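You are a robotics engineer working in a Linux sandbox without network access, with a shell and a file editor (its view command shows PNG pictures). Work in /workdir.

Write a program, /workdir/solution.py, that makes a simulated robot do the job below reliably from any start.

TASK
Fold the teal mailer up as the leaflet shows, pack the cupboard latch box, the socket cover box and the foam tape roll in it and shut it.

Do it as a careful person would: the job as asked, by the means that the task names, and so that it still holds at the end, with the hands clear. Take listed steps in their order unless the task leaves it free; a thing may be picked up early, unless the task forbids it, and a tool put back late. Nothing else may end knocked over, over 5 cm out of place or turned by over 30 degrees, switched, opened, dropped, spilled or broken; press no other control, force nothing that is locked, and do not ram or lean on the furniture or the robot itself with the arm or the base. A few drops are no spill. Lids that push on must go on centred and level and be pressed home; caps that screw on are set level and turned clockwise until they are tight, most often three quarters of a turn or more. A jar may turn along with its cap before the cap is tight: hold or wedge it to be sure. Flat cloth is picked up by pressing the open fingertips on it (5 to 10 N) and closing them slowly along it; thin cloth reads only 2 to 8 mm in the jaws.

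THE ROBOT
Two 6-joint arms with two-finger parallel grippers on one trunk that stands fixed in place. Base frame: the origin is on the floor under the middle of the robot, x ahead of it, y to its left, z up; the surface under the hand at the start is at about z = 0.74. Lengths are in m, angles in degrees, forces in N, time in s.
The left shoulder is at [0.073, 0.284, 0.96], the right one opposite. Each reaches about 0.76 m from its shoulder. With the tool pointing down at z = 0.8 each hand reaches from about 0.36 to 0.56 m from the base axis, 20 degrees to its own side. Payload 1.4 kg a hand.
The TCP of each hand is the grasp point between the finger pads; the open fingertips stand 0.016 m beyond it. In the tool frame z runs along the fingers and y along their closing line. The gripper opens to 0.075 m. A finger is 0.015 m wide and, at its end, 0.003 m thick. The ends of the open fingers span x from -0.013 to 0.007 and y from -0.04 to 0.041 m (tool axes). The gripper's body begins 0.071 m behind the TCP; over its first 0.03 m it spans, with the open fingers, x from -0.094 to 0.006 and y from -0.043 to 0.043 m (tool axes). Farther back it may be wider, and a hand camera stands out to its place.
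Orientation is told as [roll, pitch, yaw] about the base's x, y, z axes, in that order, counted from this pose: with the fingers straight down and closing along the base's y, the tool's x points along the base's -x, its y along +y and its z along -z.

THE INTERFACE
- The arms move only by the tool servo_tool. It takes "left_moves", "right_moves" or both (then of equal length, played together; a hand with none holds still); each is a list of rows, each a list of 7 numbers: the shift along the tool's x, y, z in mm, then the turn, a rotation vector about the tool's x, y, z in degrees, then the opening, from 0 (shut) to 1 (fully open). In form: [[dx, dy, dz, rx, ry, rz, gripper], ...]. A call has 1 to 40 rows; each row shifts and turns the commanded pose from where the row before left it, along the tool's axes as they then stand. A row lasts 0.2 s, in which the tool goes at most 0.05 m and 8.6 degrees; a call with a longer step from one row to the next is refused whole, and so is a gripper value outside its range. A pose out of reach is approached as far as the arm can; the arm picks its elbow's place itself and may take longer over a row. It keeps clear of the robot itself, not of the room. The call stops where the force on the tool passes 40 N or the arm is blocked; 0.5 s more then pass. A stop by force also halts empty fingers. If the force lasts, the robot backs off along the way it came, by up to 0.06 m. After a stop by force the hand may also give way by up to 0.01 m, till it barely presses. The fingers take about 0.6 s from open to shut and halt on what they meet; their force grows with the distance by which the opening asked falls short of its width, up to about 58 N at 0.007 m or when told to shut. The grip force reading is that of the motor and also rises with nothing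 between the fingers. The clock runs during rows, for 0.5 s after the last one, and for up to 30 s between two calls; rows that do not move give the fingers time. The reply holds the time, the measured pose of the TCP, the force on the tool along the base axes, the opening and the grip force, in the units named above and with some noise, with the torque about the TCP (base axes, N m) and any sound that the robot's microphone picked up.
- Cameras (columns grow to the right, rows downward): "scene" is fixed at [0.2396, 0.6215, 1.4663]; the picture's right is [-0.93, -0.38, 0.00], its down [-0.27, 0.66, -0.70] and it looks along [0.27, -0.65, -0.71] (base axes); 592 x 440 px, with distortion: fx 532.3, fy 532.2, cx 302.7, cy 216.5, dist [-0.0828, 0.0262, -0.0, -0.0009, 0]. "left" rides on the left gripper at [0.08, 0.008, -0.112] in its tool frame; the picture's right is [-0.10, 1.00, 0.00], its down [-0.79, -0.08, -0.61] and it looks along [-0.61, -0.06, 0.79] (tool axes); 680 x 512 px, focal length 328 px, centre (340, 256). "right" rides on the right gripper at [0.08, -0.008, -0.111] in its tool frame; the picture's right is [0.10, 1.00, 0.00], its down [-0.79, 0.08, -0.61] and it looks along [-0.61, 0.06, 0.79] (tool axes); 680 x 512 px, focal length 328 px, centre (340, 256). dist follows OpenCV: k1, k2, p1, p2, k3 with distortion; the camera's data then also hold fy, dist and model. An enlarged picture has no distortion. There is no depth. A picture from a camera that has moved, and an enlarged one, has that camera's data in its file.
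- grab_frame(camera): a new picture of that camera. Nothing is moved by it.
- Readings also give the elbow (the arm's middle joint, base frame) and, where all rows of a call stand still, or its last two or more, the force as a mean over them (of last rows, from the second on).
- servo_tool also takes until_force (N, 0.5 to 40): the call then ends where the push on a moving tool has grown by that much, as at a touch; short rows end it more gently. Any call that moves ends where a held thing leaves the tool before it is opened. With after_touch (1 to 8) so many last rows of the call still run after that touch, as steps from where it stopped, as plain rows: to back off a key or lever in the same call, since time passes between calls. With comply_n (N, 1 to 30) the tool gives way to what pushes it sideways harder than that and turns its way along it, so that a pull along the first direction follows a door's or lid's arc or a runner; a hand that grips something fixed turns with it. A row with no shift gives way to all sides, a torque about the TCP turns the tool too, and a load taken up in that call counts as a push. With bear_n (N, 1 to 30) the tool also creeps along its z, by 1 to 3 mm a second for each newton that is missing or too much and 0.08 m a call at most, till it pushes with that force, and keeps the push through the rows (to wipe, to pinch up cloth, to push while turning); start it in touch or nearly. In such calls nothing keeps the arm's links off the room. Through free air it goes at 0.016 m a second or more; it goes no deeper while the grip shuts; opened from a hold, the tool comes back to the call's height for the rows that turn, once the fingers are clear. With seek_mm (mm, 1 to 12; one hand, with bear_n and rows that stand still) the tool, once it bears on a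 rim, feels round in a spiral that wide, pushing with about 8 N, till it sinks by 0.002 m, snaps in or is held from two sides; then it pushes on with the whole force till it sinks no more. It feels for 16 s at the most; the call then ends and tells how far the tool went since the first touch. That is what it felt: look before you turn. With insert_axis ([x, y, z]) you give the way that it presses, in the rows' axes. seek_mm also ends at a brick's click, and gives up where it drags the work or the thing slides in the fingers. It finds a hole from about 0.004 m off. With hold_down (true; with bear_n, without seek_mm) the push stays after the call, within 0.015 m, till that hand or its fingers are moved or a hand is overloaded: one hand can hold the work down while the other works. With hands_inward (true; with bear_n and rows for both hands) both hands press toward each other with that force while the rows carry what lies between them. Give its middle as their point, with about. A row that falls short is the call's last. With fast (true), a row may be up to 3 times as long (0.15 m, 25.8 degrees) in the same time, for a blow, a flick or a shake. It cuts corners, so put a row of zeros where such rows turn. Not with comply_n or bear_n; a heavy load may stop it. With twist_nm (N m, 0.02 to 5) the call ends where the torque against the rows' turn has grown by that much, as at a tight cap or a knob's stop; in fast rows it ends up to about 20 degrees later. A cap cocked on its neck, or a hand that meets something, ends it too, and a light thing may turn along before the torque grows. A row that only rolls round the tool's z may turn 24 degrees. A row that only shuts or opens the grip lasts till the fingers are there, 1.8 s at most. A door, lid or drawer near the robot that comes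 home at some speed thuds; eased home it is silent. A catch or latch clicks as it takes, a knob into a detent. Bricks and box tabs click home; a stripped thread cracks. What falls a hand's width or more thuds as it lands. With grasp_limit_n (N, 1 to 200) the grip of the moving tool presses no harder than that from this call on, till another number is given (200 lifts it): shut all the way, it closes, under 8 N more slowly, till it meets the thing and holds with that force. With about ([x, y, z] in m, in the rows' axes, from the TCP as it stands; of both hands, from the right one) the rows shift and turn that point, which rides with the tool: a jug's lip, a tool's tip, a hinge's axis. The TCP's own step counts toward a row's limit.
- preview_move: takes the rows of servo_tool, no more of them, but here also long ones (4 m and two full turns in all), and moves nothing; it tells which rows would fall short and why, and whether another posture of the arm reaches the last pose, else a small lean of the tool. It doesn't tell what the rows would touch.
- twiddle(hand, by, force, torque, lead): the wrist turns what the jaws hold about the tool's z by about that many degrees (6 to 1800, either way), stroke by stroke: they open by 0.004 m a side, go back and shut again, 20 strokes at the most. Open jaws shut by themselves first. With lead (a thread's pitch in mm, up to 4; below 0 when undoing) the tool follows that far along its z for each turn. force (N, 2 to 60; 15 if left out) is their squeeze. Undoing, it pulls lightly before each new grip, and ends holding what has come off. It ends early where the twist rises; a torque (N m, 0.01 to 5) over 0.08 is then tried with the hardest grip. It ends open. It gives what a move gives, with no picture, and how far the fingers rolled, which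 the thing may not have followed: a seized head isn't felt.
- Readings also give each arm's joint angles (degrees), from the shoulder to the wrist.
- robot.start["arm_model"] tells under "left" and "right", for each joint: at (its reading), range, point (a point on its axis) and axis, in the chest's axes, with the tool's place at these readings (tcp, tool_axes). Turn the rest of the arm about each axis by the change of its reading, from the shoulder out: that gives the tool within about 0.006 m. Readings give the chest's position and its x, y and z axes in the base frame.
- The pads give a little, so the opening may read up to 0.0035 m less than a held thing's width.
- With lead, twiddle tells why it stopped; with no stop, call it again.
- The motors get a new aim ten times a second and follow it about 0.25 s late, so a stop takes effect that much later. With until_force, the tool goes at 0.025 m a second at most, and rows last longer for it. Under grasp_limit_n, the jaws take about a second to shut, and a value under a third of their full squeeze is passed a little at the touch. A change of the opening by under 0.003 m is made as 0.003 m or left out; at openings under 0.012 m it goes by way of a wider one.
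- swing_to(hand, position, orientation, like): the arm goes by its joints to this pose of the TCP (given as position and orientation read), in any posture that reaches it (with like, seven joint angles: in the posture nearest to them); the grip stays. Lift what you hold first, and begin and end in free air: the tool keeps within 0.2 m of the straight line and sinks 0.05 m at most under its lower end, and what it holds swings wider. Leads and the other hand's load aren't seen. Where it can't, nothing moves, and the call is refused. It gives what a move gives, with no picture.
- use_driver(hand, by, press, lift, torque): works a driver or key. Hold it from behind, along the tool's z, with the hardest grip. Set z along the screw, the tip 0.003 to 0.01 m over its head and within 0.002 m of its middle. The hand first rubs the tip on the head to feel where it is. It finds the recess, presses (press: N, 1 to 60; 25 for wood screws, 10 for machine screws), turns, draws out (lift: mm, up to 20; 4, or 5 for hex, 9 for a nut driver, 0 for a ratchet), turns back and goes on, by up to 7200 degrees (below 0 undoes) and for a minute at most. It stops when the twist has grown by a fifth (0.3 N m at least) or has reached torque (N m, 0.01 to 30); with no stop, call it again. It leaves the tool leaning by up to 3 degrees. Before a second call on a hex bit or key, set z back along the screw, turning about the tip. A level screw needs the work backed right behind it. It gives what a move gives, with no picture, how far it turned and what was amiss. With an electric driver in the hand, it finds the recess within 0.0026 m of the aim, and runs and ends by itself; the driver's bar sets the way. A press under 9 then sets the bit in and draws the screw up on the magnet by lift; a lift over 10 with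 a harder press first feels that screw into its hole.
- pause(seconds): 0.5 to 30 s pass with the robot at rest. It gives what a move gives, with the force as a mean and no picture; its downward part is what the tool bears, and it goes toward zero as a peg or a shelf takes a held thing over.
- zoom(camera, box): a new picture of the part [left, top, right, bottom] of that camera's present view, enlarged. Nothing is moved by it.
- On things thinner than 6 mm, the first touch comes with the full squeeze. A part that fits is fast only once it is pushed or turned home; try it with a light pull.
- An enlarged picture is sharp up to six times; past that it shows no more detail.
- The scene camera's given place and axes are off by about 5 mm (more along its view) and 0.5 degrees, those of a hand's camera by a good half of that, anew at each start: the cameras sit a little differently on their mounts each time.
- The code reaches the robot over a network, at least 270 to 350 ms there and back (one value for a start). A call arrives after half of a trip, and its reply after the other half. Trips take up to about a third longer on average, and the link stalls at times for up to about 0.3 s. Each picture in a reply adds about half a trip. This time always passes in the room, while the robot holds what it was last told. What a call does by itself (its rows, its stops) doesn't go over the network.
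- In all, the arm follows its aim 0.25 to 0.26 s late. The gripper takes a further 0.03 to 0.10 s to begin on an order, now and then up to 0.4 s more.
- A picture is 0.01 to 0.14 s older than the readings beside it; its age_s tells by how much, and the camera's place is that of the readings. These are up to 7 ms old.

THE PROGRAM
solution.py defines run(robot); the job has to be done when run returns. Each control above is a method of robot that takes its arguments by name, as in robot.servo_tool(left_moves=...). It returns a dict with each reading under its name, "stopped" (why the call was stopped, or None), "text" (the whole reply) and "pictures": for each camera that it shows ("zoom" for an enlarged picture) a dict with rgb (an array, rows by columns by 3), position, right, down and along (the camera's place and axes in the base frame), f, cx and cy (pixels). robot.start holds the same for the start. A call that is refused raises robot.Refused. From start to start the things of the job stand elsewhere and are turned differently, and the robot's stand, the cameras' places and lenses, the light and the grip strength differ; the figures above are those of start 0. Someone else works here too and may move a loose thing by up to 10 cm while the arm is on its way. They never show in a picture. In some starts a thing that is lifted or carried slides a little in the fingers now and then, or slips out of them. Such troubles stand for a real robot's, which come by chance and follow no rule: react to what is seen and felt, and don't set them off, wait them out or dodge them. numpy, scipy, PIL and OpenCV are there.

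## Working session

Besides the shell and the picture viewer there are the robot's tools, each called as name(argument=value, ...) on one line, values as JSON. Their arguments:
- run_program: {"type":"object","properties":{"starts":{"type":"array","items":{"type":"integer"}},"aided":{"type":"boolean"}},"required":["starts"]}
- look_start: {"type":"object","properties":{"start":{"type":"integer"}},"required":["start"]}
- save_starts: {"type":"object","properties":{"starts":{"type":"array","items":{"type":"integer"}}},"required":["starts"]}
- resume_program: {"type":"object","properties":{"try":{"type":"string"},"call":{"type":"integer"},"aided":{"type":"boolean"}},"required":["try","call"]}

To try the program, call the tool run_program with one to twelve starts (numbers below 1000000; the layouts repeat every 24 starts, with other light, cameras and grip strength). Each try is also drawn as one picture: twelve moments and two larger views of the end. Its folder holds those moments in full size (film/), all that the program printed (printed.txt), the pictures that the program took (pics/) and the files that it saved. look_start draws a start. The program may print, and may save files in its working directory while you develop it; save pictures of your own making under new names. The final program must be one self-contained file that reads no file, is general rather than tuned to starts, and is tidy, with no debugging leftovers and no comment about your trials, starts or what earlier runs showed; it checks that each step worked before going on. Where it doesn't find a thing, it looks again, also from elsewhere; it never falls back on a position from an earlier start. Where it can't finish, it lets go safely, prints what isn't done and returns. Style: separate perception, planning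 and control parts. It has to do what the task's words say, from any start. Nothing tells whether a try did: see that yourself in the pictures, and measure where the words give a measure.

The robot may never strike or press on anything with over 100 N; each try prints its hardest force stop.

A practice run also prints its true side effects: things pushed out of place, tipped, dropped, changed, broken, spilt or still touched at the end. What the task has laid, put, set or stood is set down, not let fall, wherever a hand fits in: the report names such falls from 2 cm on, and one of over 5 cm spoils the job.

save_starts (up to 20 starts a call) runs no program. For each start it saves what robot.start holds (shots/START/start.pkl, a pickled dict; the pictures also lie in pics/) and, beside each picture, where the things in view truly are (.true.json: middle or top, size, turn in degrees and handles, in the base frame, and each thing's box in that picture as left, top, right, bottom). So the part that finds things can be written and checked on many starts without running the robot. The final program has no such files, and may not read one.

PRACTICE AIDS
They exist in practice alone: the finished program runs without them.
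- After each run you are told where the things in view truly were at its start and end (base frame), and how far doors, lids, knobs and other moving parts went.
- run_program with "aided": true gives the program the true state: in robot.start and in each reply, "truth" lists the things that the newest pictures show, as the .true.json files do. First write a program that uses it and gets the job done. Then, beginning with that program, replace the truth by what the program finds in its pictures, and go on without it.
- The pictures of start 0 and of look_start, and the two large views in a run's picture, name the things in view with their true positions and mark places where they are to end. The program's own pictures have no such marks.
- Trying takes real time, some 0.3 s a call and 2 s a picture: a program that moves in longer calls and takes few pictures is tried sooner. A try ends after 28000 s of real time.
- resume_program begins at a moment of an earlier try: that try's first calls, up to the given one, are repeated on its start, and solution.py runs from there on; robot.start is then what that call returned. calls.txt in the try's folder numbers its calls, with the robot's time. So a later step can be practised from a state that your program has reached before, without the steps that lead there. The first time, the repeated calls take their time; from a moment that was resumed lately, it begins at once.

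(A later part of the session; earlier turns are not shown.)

View /workdir/dev/a.png

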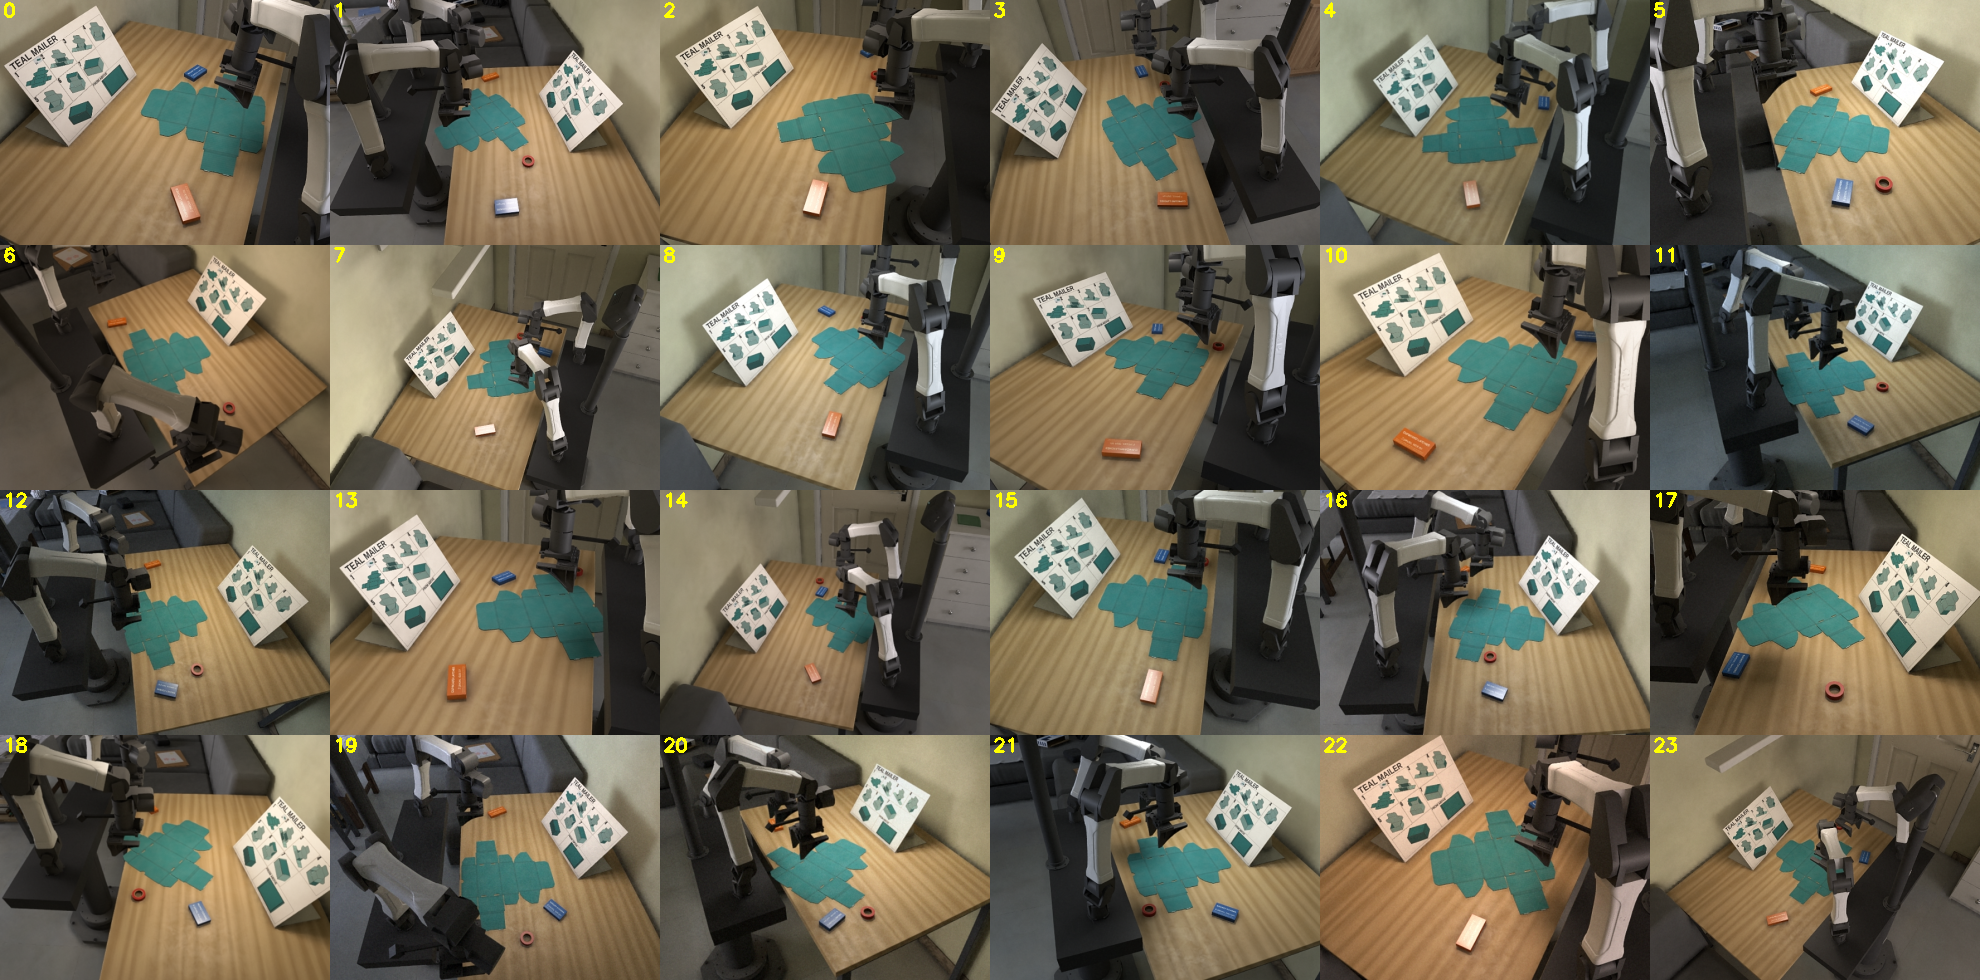

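```bash
cd /workdir; ls; wc -l src/* dev/*.py; cat src/geo.py src/model.py
```

```text
__pycache__
dev
pics
runs
shots
solution.py
src
start0
  100 src/ctl.py
  126 src/geo.py
   55 src/model.py
  136 src/plan.py
   11 dev/build.py
    2 dev/cal.py
   40 dev/calfit.py
  262 dev/common.py
    3 dev/e1.py
   13 dev/e2.py
    5 dev/e3.py
   38 dev/exp1.py
   36 dev/exp2.py
   25 dev/exp3.py
   14 dev/exp4.py
   80 dev/harness.py
  132 dev/lib0.py
   40 dev/lib1.py
   18 dev/m.py
   26 dev/mkcal.py
   75 dev/mock.py
   52 dev/model0.py
   28 dev/ortho.py
   19 dev/parts.py
   68 dev/pnp.py
   22 dev/reach.py
   20 dev/survey.py
   20 dev/survey2.py
    8 dev/t.py
 1474 total
import cv2
import numpy as np
from scipy.optimize import least_squares
from scipy.spatial.transform import Rotation

# ======================================================================= geometry
# Lengths are in mm and angles in degrees; poses are 4x4 matrices.

HANDS = ("left", "right")
TABLE_Z = 740.0
FINGERS_DOWN = np.diag([-1.0, 1.0, -1.0])


def unit(v):
    v = np.asarray(v, float)
    return v / np.linalg.norm(v)


def wrap(angle):
    return (angle + 180.0) % 360.0 - 180.0


def turn(axis, angle):
    """Rotation matrix about an axis, given as a vector or as "x", "y" or "z"."""
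    axis = np.eye(3)["xyz".index(axis)] if isinstance(axis, str) else unit(axis)
    return cv2.Rodrigues(axis * np.radians(angle))[0]


def pose(rotation=None, position=(0, 0, 0)):
    out = np.eye(4)
    if rotation is not None:
        out[:3, :3] = rotation
    out[:3, 3] = position
    return out


def about(point, axis, angle):
    """Rigid motion that turns about the line through a point."""
    rotation = turn(axis, angle)
    return pose(rotation, np.asarray(point, float) - rotation @ point)


def inverse(frame):
    return pose(frame[:3, :3].T, -frame[:3, :3].T @ frame[:3, 3])


def apply(frame, points):
    return np.asarray(points, float) @ frame[:3, :3].T + frame[:3, 3]


def shifted(frame, shift):
    return pose(frame[:3, :3], frame[:3, 3] + shift)


def rotation_vector(rotation):
    return np.degrees(Rotation.from_matrix(rotation).as_rotvec())


def twist(six):
    """Pose from a shift and a rotation vector."""
    return pose(cv2.Rodrigues(np.radians(np.array(six[3:6], float)))[0], six[:3])


def on_table(x, y, yaw):
    return pose(turn("z", yaw), (x, y, TABLE_Z))


def heading(frame):
    return np.degrees(np.arctan2(frame[1, 0], frame[0, 0]))


def between(a, b, share):
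    step = rotation_vector(a[:3, :3].T @ b[:3, :3]) * share
    return pose(a[:3, :3] @ twist([0, 0, 0, *step])[:3, :3], a[:3, 3] + share * (b[:3, 3] - a[:3, 3]))


def gap(a, b):
    """Distance and angle between two poses."""
    return np.linalg.norm(b[:3, 3] - a[:3, 3]), np.linalg.norm(rotation_vector(a[:3, :3].T @ b[:3, :3]))


def orthonormal(columns):
    u, _, v = np.linalg.svd(np.array(columns, float).T)
    return u @ v


class Kinematics:
    """One arm's six turning joints, from the model that the robot gives."""

    USED = [0, 1, 3, 4, 5, 6]

    def __init__(self, start, hand):
        model = start["arm_model"][hand]
        chest = pose(orthonormal(start["chest axes"]), 1000 * np.array(start["chest position"]))
        self.zero = np.array(model["at"])[self.USED]
        self.limits = np.array(model["range"])[self.USED]
        self.points = apply(chest, 1000 * np.array(model["point"])[self.USED])
        self.axes = np.array([chest[:3, :3] @ unit(a) for a in np.array(model["axis"])[self.USED]])
        self.tool = chest @ pose(orthonormal(model["tool_axes"]), 1000 * np.array(model["tcp"]))

    def chain(self, angles):
        """The tool's pose, and a point and the axis of each joint."""
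        frame, points, axes = np.eye(4), [], []
        for point, axis, angle in zip(self.points, self.axes, np.radians(angles - self.zero)):
            points.append(frame[:3, :3] @ point + frame[:3, 3])
            axes.append(frame[:3, :3] @ axis)
            rotation = cv2.Rodrigues(axis * angle)[0]
            frame = frame @ pose(rotation, point - rotation @ point)
        return frame @ self.tool, np.array(points), np.array(axes)

    def forward(self, angles):
        return self.chain(angles)[0]

    def solve(self, goal, guess):
        """Joint angles for a tool pose, and by how many mm they miss it."""
        angles, weight = np.array(guess, float), np.array([1, 1, 1, 200, 200, 200.0])
        for _ in range(40):
            tool, points, axes = self.chain(angles)
            error = np.r_[goal[:3, 3] - tool[:3, 3], cv2.Rodrigues(goal[:3, :3] @ tool[:3, :3].T)[0].ravel()] * weight
            if np.linalg.norm(error) < 0.05:
                break
            jacobian = np.vstack([np.cross(axes, tool[:3, 3] - points).T, axes.T]) * weight[:, None]
            step = np.degrees(np.linalg.solve(jacobian.T @ jacobian + 10 * np.eye(6), jacobian.T @ error))
            angles = np.clip(angles + step * min(1, 25 / np.abs(step).max()), *self.limits.T)
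        return angles, np.linalg.norm(error)


# ======================================================================= the mailer
# Its frame: origin on the table under the middle of the base, X toward the lid, Y to the left.

CARD = 3.0
HALF_X = 54.0       # hinges of the front and back walls
HALF_Y = 93.3       # hinges of the outer side walls
WALL = 73.0         # height of the walls
LID = 104.6
FLAP = 66.4
STRIP_END = 244.0   # free edge of an inner wall on the flat blank
SIDES = {"left": 1, "right": -1}


def mirrored(half):
    return half + [(x, -y) for x, y in half[::-1]]


def cut_panels():
    """name: (parent, a point on the hinge, direction away from it, outline) on the flat blank."""
    notch = [(-126.5 + 11 * np.sin(a), 11 * np.cos(a)) for a in np.radians([60, 30, 0])]
    panels = {
        "base": (None, (0, 0), (1, 0), mirrored([(-54, 90.3), (-53, 93.3), (53, 93.3), (54, 90.3)])),
        "front": ("base", (-54, 0), (-1, 0), [(-115.5, 0)] + mirrored(notch + [(-126.5, 90.3), (-54, 90.3)])),
        "back": ("base", (54, 0), (1, 0), mirrored([(54, 90.3), (127, 90.3)])),
        "lid": ("back", (127, 0), (1, 0), mirrored([(127, 82.2), (231.6, 82.2)])),
        "flap": ("lid", (231.6, 0), (1, 0),
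                 mirrored([(231.6, 77.5), (276, 77.5), (284.4, 75.8), (291.5, 71), (296.3, 64), (298, 55.5)])),
    }
    ear = [(57.3, 90), (57.3, 136.8), (61.3, 140.8), (109.3, 140.8), (123.3, 116.5), (124.7, 90)]
    wing = [(129.3, 82.2), (132.7, 97), (140.7, 113.8), (155, 129.5), (174, 145.8), (202.7, 145.8), (224.7, 82.2)]
    for side, sign in SIDES.items():
        for name, parent, hinge, outline in (
            ("front ear", "front", 90, [(-x, y) for x, y in ear]),
            ("back ear", "back", 90, ear),
            ("outer", "base", 93.3, [(-54, 93.3), (-55.5, 97), (-55.5, 166.3), (55.5, 166.3), (55.5, 97), (54, 93.3)]),
            ("top", f"{side} outer", 166.3, [(-51.3, 166.3), (-51.3, 173.2), (51.3, 173.2), (51.3, 166.3)]),
            ("inner", f"{side} top", 173.2, [(-51.3, 173.2), (-48.3, 243.8), (48.3, 243.8), (51.3, 173.2)]),
            ("wing", "lid", 82.2, wing),
        ):
            panels[f"{side} {name}"] = (parent, (0, sign * hinge), (0, sign), [(x, sign * y) for x, y in outline])
    return panels


PANELS = cut_panels()


def panel_frames(folds):
    """For each panel, the motion that takes it from the flat blank to where the folds put it."""
    frames = {"base": np.eye(4)}
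    for name, (parent, hinge, away, _) in PANELS.items():
        if parent:
            frames[name] = frames[parent] @ about((*hinge, CARD / 2), (away[1], -away[0], 0), folds.get(name, 0.0))
    return frames
```

```bash
cd /workdir; cat src/plan.py src/ctl.py; cat dev/harness.py
```

```text
# ======================================================================= planning

OPEN = 75.0         # full opening of a gripper
TIP = 16.0          # the fingertips stand this far beyond the TCP
FRICTION_CENTRE = np.array([57.0, 0.0])
FRICTION_RADIUS = 150.0
STAND_FRONT = 165.0  # the robot's own stand reaches nearly this far forward


def lean(yaw=0.0, roll=0.0, pitch=0.0):
    """Fingers down and turned by yaw; then roll > 0 points them toward +Y, pitch > 0 toward +X."""
    return turn("y", -pitch) @ turn("x", roll) @ turn("z", yaw) @ FINGERS_DOWN


def fingertip(point, rotation, across=0.0):
    """Tool pose that puts the fingertips (or the one that far across the closing line) at a point."""
    return pose(rotation, np.asarray(point, float) - rotation @ [0, across, TIP])


def posture_for(arm, goal):
    """Joint angles that reach a pose well within the limits and clear of the stand, or None."""
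    kinematics = arm.kinematics
    out = goal[:2, 3] - 150 * goal[:2, 2] - kinematics.points[0, :2]
    guess = np.array([np.degrees(np.arctan2(out[1], out[0])) * kinematics.axes[0, 2], 30, 90, 55, 90, 0])
    seen = kinematics.forward(guess)[:3, :3].T @ goal[:3, 0]
    sense = kinematics.axes[5] @ kinematics.tool[:3, 2]
    guess[5] = np.clip(sense * np.degrees(np.arctan2(seen[1], seen[0])), -110, 110)
    angles, miss = kinematics.solve(goal, guess)
    slack = np.minimum(angles - arm.offsets - kinematics.limits[:, 0], kinematics.limits[:, 1] - angles + arm.offsets)
    corners = apply(goal, [(95, 0, -111), (6, 45, -90), (6, -45, -90), (-94, 45, -90), (-94, -45, -90), (-44, 0, -190)])
    if miss > 0.5 or slack.min() < 3 or not 25 < angles[2] < 155 or corners[:, 0].min() < STAND_FRONT:
        return None
    return angles


def blank_distance_map():
    mask = np.full((900, 900), 255, np.uint8)
    for panel in PANELS.values():
        cv2.fillPoly(mask, [np.int32(np.array(panel[3]) + 450)], 0)
    return cv2.distanceTransform(mask, cv2.DIST_L2, 3)


BLANK_DISTANCE = blank_distance_map()


def spin(vectors, degrees):
    """Plane vectors as complex numbers, turned."""
    return vectors * np.exp(1j * np.radians(degrees))


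def blank_clearance(centres, yaws, obstacles):
    """Least distance of obstacle points from the flat blank, for many places of it (complex numbers)."""
    local = spin(obstacles - centres[..., None], -yaws[..., None])
    columns, rows = (np.clip(part + 450, 0, 899).astype(int) for part in (local.real, local.imag))
    return BLANK_DISTANCE[rows, columns].min(-1)


def push_menu():
    """Pushes on the blank's edges: point, inward normal, and the pole and angle of the turn that follows."""
    spots = [(-126.5 + 1j * y, 1) for y in (30, 60, 82)] + [(298 + 1j * y, -1) for y in (5, 42)]
    spots += [(x + 1j * y, -1j) for x, y in ((-90, 141), (85, 141), (2, 244), (188, 146), (260, 77.5))]
    spots += [(s * x + 1j * y, -s) for s in (1, -1) for x, y in ((51, 190), (49, 226))]
    spots += [(np.conj(point), np.conj(normal)) for point, normal in spots]
    centre, menu = complex(*FRICTION_CENTRE), []
    for point, normal in spots:
        for slant in (-18, 0, 18):
            force = spin(normal, slant)
            rate = (np.conj(point - centre) * force).imag / FRICTION_RADIUS ** 2 + 1e-7
            pole = centre + 1j * force / rate
            for length in (20, 40, 65, 95, 130, 170, 220):
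                if length < 100 or abs(rate) > 0.003:
                    menu.append((point, normal, pole, np.degrees(np.sign(rate) * length / abs(point - pole))))
    point, normal, pole, angle = np.array(menu).T
    return point, normal, pole, angle.real


PUSHES = push_menu()


def push_poses(hand, arm, place, index):
    """Tool poses for one push of the menu, from above the run-up to its end; None if out of reach."""
    point, normal, pole, angle = (column[index] for column in PUSHES)
    stages = [place @ about((pole.real, pole.imag, 0), "z", a) for a in np.linspace(0, angle, 7)]
    facing = np.degrees(np.angle(normal)) + 180
    for slant in (0, 45, -45, 90, -90):
        rotation = lean(facing + slant)
        poses = [stage @ fingertip((p.real, p.imag, z), rotation)
                 for stage, p, z in [(stages[0], point - 22 * normal, 40), (stages[0], point - 22 * normal, 0)]
                 + [(stage, point - 4 * normal, 0) for stage in stages]]
        if all(posture_for(arm, poses[k]) is not None for k in (-1, 0, 5)):
            return poses
    return None


def plan_push(arms, place, cost_of, table_edge, obstacles):
    """First push (hand, tool poses, expected place) of a short series that lowers cost_of(centres, yaws) the most."""
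    point, normal, pole, angle = PUSHES
    shoulders = {hand: complex(*arm.kinematics.points[0, :2]) for hand, arm in arms.items()}

    def expand(centres, yaws):
        centres, yaws = centres[:, None], yaws[:, None]
        poles, usable, price = centres + spin(pole, yaws), dict.fromkeys(shoulders, True), 0.0
        for share in (0.0, 0.5, 1.0):
            now, yaw = poles + spin(centres - poles, share * angle), yaws + share * angle
            finger = now + spin(point, yaw)
            way = 1j * np.sign(angle) * (finger - poles) / np.abs(finger - poles)
            for hand, shoulder in shoulders.items():
                out = finger - shoulder
                # a fingertip that slides straight away from its shoulder digs into the table
                usable[hand] &= (np.abs(np.abs(out) - 355) < 115) & ((way * np.conj(out)).real < 0.8 * np.abs(out))
                usable[hand] &= (finger.real > max(215, table_edge + 25)) & (finger.imag * SIDES[hand] > -130)
            if share:
                price += np.maximum(0, 25 - blank_clearance(now, yaw, obstacles)) * 2
                price += np.maximum(0, max(table_edge + 55, 300) - (now + spin(complex(*FRICTION_CENTRE), yaw)).real) * 3
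        price += 8 + np.where(usable["left"] | usable["right"], 0, 1e4)
        return now, yaw, price, usable

    centres, yaws, paid, usable = (part[0] if isinstance(part, np.ndarray) else part for part in
                                   expand(np.array([complex(*place[:2, 3])]), np.array([heading(place)])))
    first = np.arange(len(paid))
    best = paid + cost_of(centres, yaws)
    for _ in range(3):
        keep = np.argsort(paid + cost_of(centres, yaws))
        keep = keep[np.sort(np.unique(np.round(centres[keep] / 12) + 1e3 * np.round(yaws[keep] / 6), return_index=True)[1])][:90]
        centres, yaws, price, _ = expand(centres[keep], yaws[keep])
        paid, first = (paid[keep, None] + price).ravel(), np.repeat(first[keep], len(angle))
        centres, yaws = centres.ravel(), yaws.ravel()
        np.minimum.at(best, first, paid + cost_of(centres, yaws))
    for index in np.argsort(best)[:40]:
        for hand in sorted(arms, key=lambda hand: abs(complex(*apply(place, (point[index].real, point[index].imag, 0))[:2]) - shoulders[hand])):
            poses = push_poses(hand, arms[hand], place, index) if usable[hand][0, index] else None
            if poses:
                return hand, poses, place @ about((pole[index].real, pole[index].imag, 0), "z", angle[index])
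    return None


# ======================================================================= control

STIFFNESS = np.array([80, 80, 80, 10, 10, 10.0])  # of the joints, N m per radian


class Arm:
    """What is known of one arm. 'Read' poses are the motors', the others are corrected."""

    def __init__(self, start, hand):
        self.hand = hand
        self.kinematics = Kinematics(start, hand)
        self.offsets = np.zeros(6)
        self.mount = np.eye(4)
        self.opening = OPEN
        self.update(start)
        self.resync()

    def update(self, reply):
        rotation = Rotation.from_euler("xyz", reply[f"{self.hand}_orientation"], degrees=True).as_matrix()
        self.read = pose(rotation @ FINGERS_DOWN, 1000 * np.array(reply[f"{self.hand}_position"]))
        guess = np.array(reply[f"{self.hand}_joint angles"])[Kinematics.USED]
        self.angles = self.kinematics.solve(self.read, guess)[0]
        self.width = 1000 * reply[f"{self.hand}_width"]
        self.force = np.array(reply[f"{self.hand}_wrist_force"])

    @property
    def tool(self):
        return self.kinematics.forward(self.angles + self.offsets)

    def resync(self):
        """Take the place where the arm has got to as its command."""
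        self.command, self.aim, self.posture, self.push = self.read, self.tool, self.angles, np.zeros(3)

    def row_to(self, goal, push):
        """The servo row that takes the tool to a corrected pose, with its tips pushing with a force."""
        angles, miss = self.kinematics.solve(goal, self.posture + self.offsets)
        if miss > 8: raise RuntimeError(f'IK short {self.hand} {miss:.0f} {angles.round()} at {goal[:3,3].round()}')
        self.posture, self.aim, self.push = angles - self.offsets, goal, push
        _, points, axes = self.kinematics.chain(angles)
        torques = np.cross(axes, apply(goal, (0, 0, TIP)) - points) @ push / 1000
        self.sent = self.posture + np.degrees(torques / STIFFNESS)
        command = self.kinematics.forward(self.sent)
        step, self.command = inverse(self.command) @ command, command
        return [*map(float, step[:3, 3]), *map(float, rotation_vector(step[:3, :3])), float(self.opening / OPEN)]


class Rig:
    """Both arms, moved along paths of corrected poses."""

    def __init__(self, robot):
        self.robot = robot
        self.arms = {hand: Arm(robot.start, hand) for hand in HANDS}
        self.reply = robot.start

    def __getitem__(self, hand):
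        return self.arms[hand]

    def take(self, reply):
        self.reply = reply
        for arm in self.arms.values():
            arm.update(reply)

    def move(self, paths, step=35.0, rest=0, **options):
        """Play waypoints together (hand: poses, or pairs of pose and push); step is the most mm per row."""
        paths = {hand: [point if isinstance(point, tuple) else (point, np.zeros(3))
                        for point in (path if isinstance(path, list) else [path])] for hand, path in paths.items()}
        rows = {hand: [] for hand in paths}
        for index in range(max(map(len, paths.values()))):
            legs = {hand: (self[hand].aim, self[hand].push, self[hand].opening, *(*path[min(index, len(path) - 1)], self[hand].opening)[:3]) for hand, path in paths.items()}
            count = int(np.ceil(max(max(1, gap(a, b)[0] / step, gap(a, b)[1] / 7.5, np.linalg.norm(g - f) / 2)
                                    for a, f, _, b, g, _ in legs.values())))
            for hand, (a, f, v, b, g, w) in legs.items():
                for share in np.linspace(0, 1, count + 1)[1:]:
                    self[hand].opening = v + share * (w - v)
                    rows[hand].append(self[hand].row_to(between(a, b, share), f + share * (g - f)))
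        for hand in rows:
            rows[hand] += [[0.0] * 6 + rows[hand][-1][6:]] * rest
        for first in range(0, len(next(iter(rows.values()))), 40):
            self.take(self.robot.servo_tool(**{f"{hand}_moves": part[first:first + 40] for hand, part in rows.items()}, **options))
            if self.reply["stopped"]:
                print('STOPPED', self.reply["stopped"])
                for hand in rows:
                    self[hand].resync()
                return False
        return True

    def grip(self, hand, opening, **options):
        self[hand].opening = opening
        self.take(self.robot.servo_tool(**{f"{hand}_moves": [[0.0] * 6 + [opening / OPEN]]}, **options))

    def travel(self, goals):
        """Swing by the joints to poses (hand: pose) in free air."""
        ends = {hand: posture_for(self[hand], goal) for hand, goal in goals.items()}
        if any(angles is None for angles in ends.values()): raise RuntimeError(f'travel: out of reach {[(h,g[:3,3].round()) for h,g in goals.items() if ends[h] is None]}')
        starts = {hand: self[hand].posture + self[hand].offsets for hand in goals}
        count = int(max(np.abs(ends[hand] - starts[hand]).max() for hand in goals) / 6) + 1
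        return self.move({hand: [self[hand].kinematics.forward(angles) for angles in
                                 np.linspace(starts[hand], ends[hand], count + 1)[1:]] for hand in goals}, step=45)


# ---- dev harness
import pickle, base64, json
np.set_printoptions(linewidth=200, suppress=True, precision=1)
MOCK = globals().get('MOCK', False); DEV = []; LOG = []
class Proxy:
    def __init__(self, robot, n=0, start=None): self._r = robot; self.n = n; self.start = start or robot.start; self.Refused = robot.Refused
    def __getattr__(self, k):
        f = getattr(self._r, k)
        def g(**a):
            r = f(**a); self.n += 1
            extra = [l for l in r.get('text', '').split('\n') if l and not l.startswith(('left', 'right', 'chest', 'time'))] if k == 'servo_tool' else []
            extra = [l for l in extra if not l.startswith('stops so far')]
            if extra: print('     ~', r.get('time'), ' | '.join(extra)[:300])
            return r
        return g
NAMES = {'front wall':'front','back wall':'back','lid':'lid','tuck flap':'flap'}
def short(n):
    n = n.replace('teal mailer ', '')
    return NAMES.get(n, n.replace(' wall top', ' top').replace(' wall', '').replace(' lid wing', ' wing'))
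def abbr(n): return n if ' ' not in n else ''.join(w[0] for w in n.split()).upper()
class Dev:
    def __init__(self, robot):
        DEV.append(self)
        if CKPT:
            cks = pickle.loads(base64.b64decode(CKPT)); ck = min(cks, key=lambda c: abs(c['time'] - robot.start['time']) + np.abs(np.array(c['lp']) - robot.start['left_position']).sum())
            self.__dict__.update(ck['dev']); self.robot = Proxy(robot, ck['n'])
            self.rig = Rig.__new__(Rig); self.rig.robot = self.robot; self.rig.arms = {}
            for h in HANDS:
                a = Arm.__new__(Arm); a.push = np.zeros(3); a.__dict__.update(ck['arms'][h]); k = Kinematics.__new__(Kinematics); k.__dict__.update(a.kinematics); a.kinematics = k; self.rig.arms[h] = a
            self.rig.take(robot.start)
        else:
            self.robot = Proxy(robot); self.rig = Rig(self.robot); self.folds = {}; self.things = {}
            self.st = min(CAL, key=lambda s: np.abs(np.array(CAL[s]['key']) - robot.start['left_position']).sum())
            for h in HANDS: self.rig[h].offsets = np.array(CAL[self.st]['off'][h]); self.rig[h].resync()
            self.M = None; self.show(robot.start)
    def checkpoint(self, name):
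        d = {k: v for k, v in self.__dict__.items() if k not in ('robot', 'rig')}
        arms = {h: dict(a.__dict__, kinematics=a.kinematics.__dict__) for h, a in self.rig.arms.items()}
        self.rig.take(self.robot.pause(seconds=0.5))
        pickle.dump(dict(dev=d, arms=arms, n=self.robot.n, time=self.rig.reply['time'], lp=self.rig.reply['left_position']), open(f'ck_{name}.pkl', 'wb')); print('CHECKPOINT', name, self.robot.n)
    def truth(self, label='', cam='scene', zoom=True, M=None, **folds):
        self.folds.update({k.replace('_', ' '): v for k, v in folds.items()})
        if MOCK:
            if M is not None: self.M = M
            return SNAP(self, label)
        if cam == 'scene' and zoom:
            c = self.scene; q = np.array([c['right'], c['down'], c['along']]) @ (apply(self.M, [20, 0, 50]) / 1000 - c['position'])
            u, v = q[:2] / q[2] * c['f'] + [c['cx'], c['cy']]; w = 0.27 / q[2] * c['f']
            r = self.robot.zoom(camera='scene', box=[int(max(0, u - w)), int(max(0, v - w * .75)), int(min(591, u + w)), int(min(439, v + w * .75))])
        else: r = self.robot.grab_frame(camera=cam)
        return self.show(r, label)
    def show(self, r, label=''):
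        if 'scene' in r.get('pictures', {}): self.scene = {k: v for k, v in r['pictures']['scene'].items() if k != 'rgb'}
        T = {t['name']: t for t in r.get('truth', [])}; self.things.update(T)
        now = {short(n): t['now'] for n, t in T.items() if 'now' in t}; self.folds.update(now)
        m = T.get('teal mailer')
        if m:
            yaw = m['yaw'] + 90; ax = [np.degrees(np.arctan2(t['axis'][1], t['axis'][0])) + d for n, d in (('left outer wall', 0), ('right outer wall', 180), ('front wall', -90), ('back wall', 90)) for t in [T.get('teal mailer ' + n)] if t]
            yaw += np.sum([wrap(a - yaw) for a in ax if abs(wrap(a - yaw)) < 2]) / (1 + len(ax))
            self.M = on_table(m['centre'][0] * 1000, m['centre'][1] * 1000, wrap(yaw))
        print(f'  [{label}]', *((self.M[:2, 3].round(), round(heading(self.M), 1), f"tilt {m['tilt']}" if m['tilt'] else '') if m else ()), ' '.join(f'{abbr(n)}={a:.0f}' for n, a in sorted(now.items()) if abs(a) > 0.7))
        return T
    def move(self, left=None, right=None, g=None, say=False, **k):
        P = {h: [(self.M @ p[0], self.M[:3, :3] @ p[1], *p[2:]) if isinstance(p, tuple) else self.M @ p for p in (path if isinstance(path, list) else [path])] for h, path in (('left', left), ('right', right)) if path is not None}
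        for h in P:
            if g is not None: self.rig[h].opening = g
        ok = self.rig.move(P, **k)
        for h in P:
            a = self.rig[h]; d, ang = gap(a.aim, a.tool)
            if (say or d > 32 or ang > 8) and not MOCK: self.say(h)
        return ok
    def say(self, h):
        a = self.rig[h]; I = inverse(self.M); p = apply(I @ a.aim, [0, 0, TIP]); q = apply(I @ a.tool, [0, 0, TIP])
        print(f"    t={self.rig.reply['time']} {h[0]} aim {p.round()} d {(q-p).round(1)} ang {gap(a.aim,a.tool)[1]:.1f} F {I[:3,:3]@a.force} w {a.width:.1f}")
def ori(yaw=0, rx=0, ry=0): return turn('y', ry) @ turn('x', rx) @ turn('z', yaw) @ FINGERS_DOWN
def tip(p, R, y=0.0, x=0.0): return pose(R, np.array(p, float) - R @ [x, y, TIP])

def need(ok, what):
    if not ok and not MOCK: raise SystemExit('FAILED: ' + what)
```

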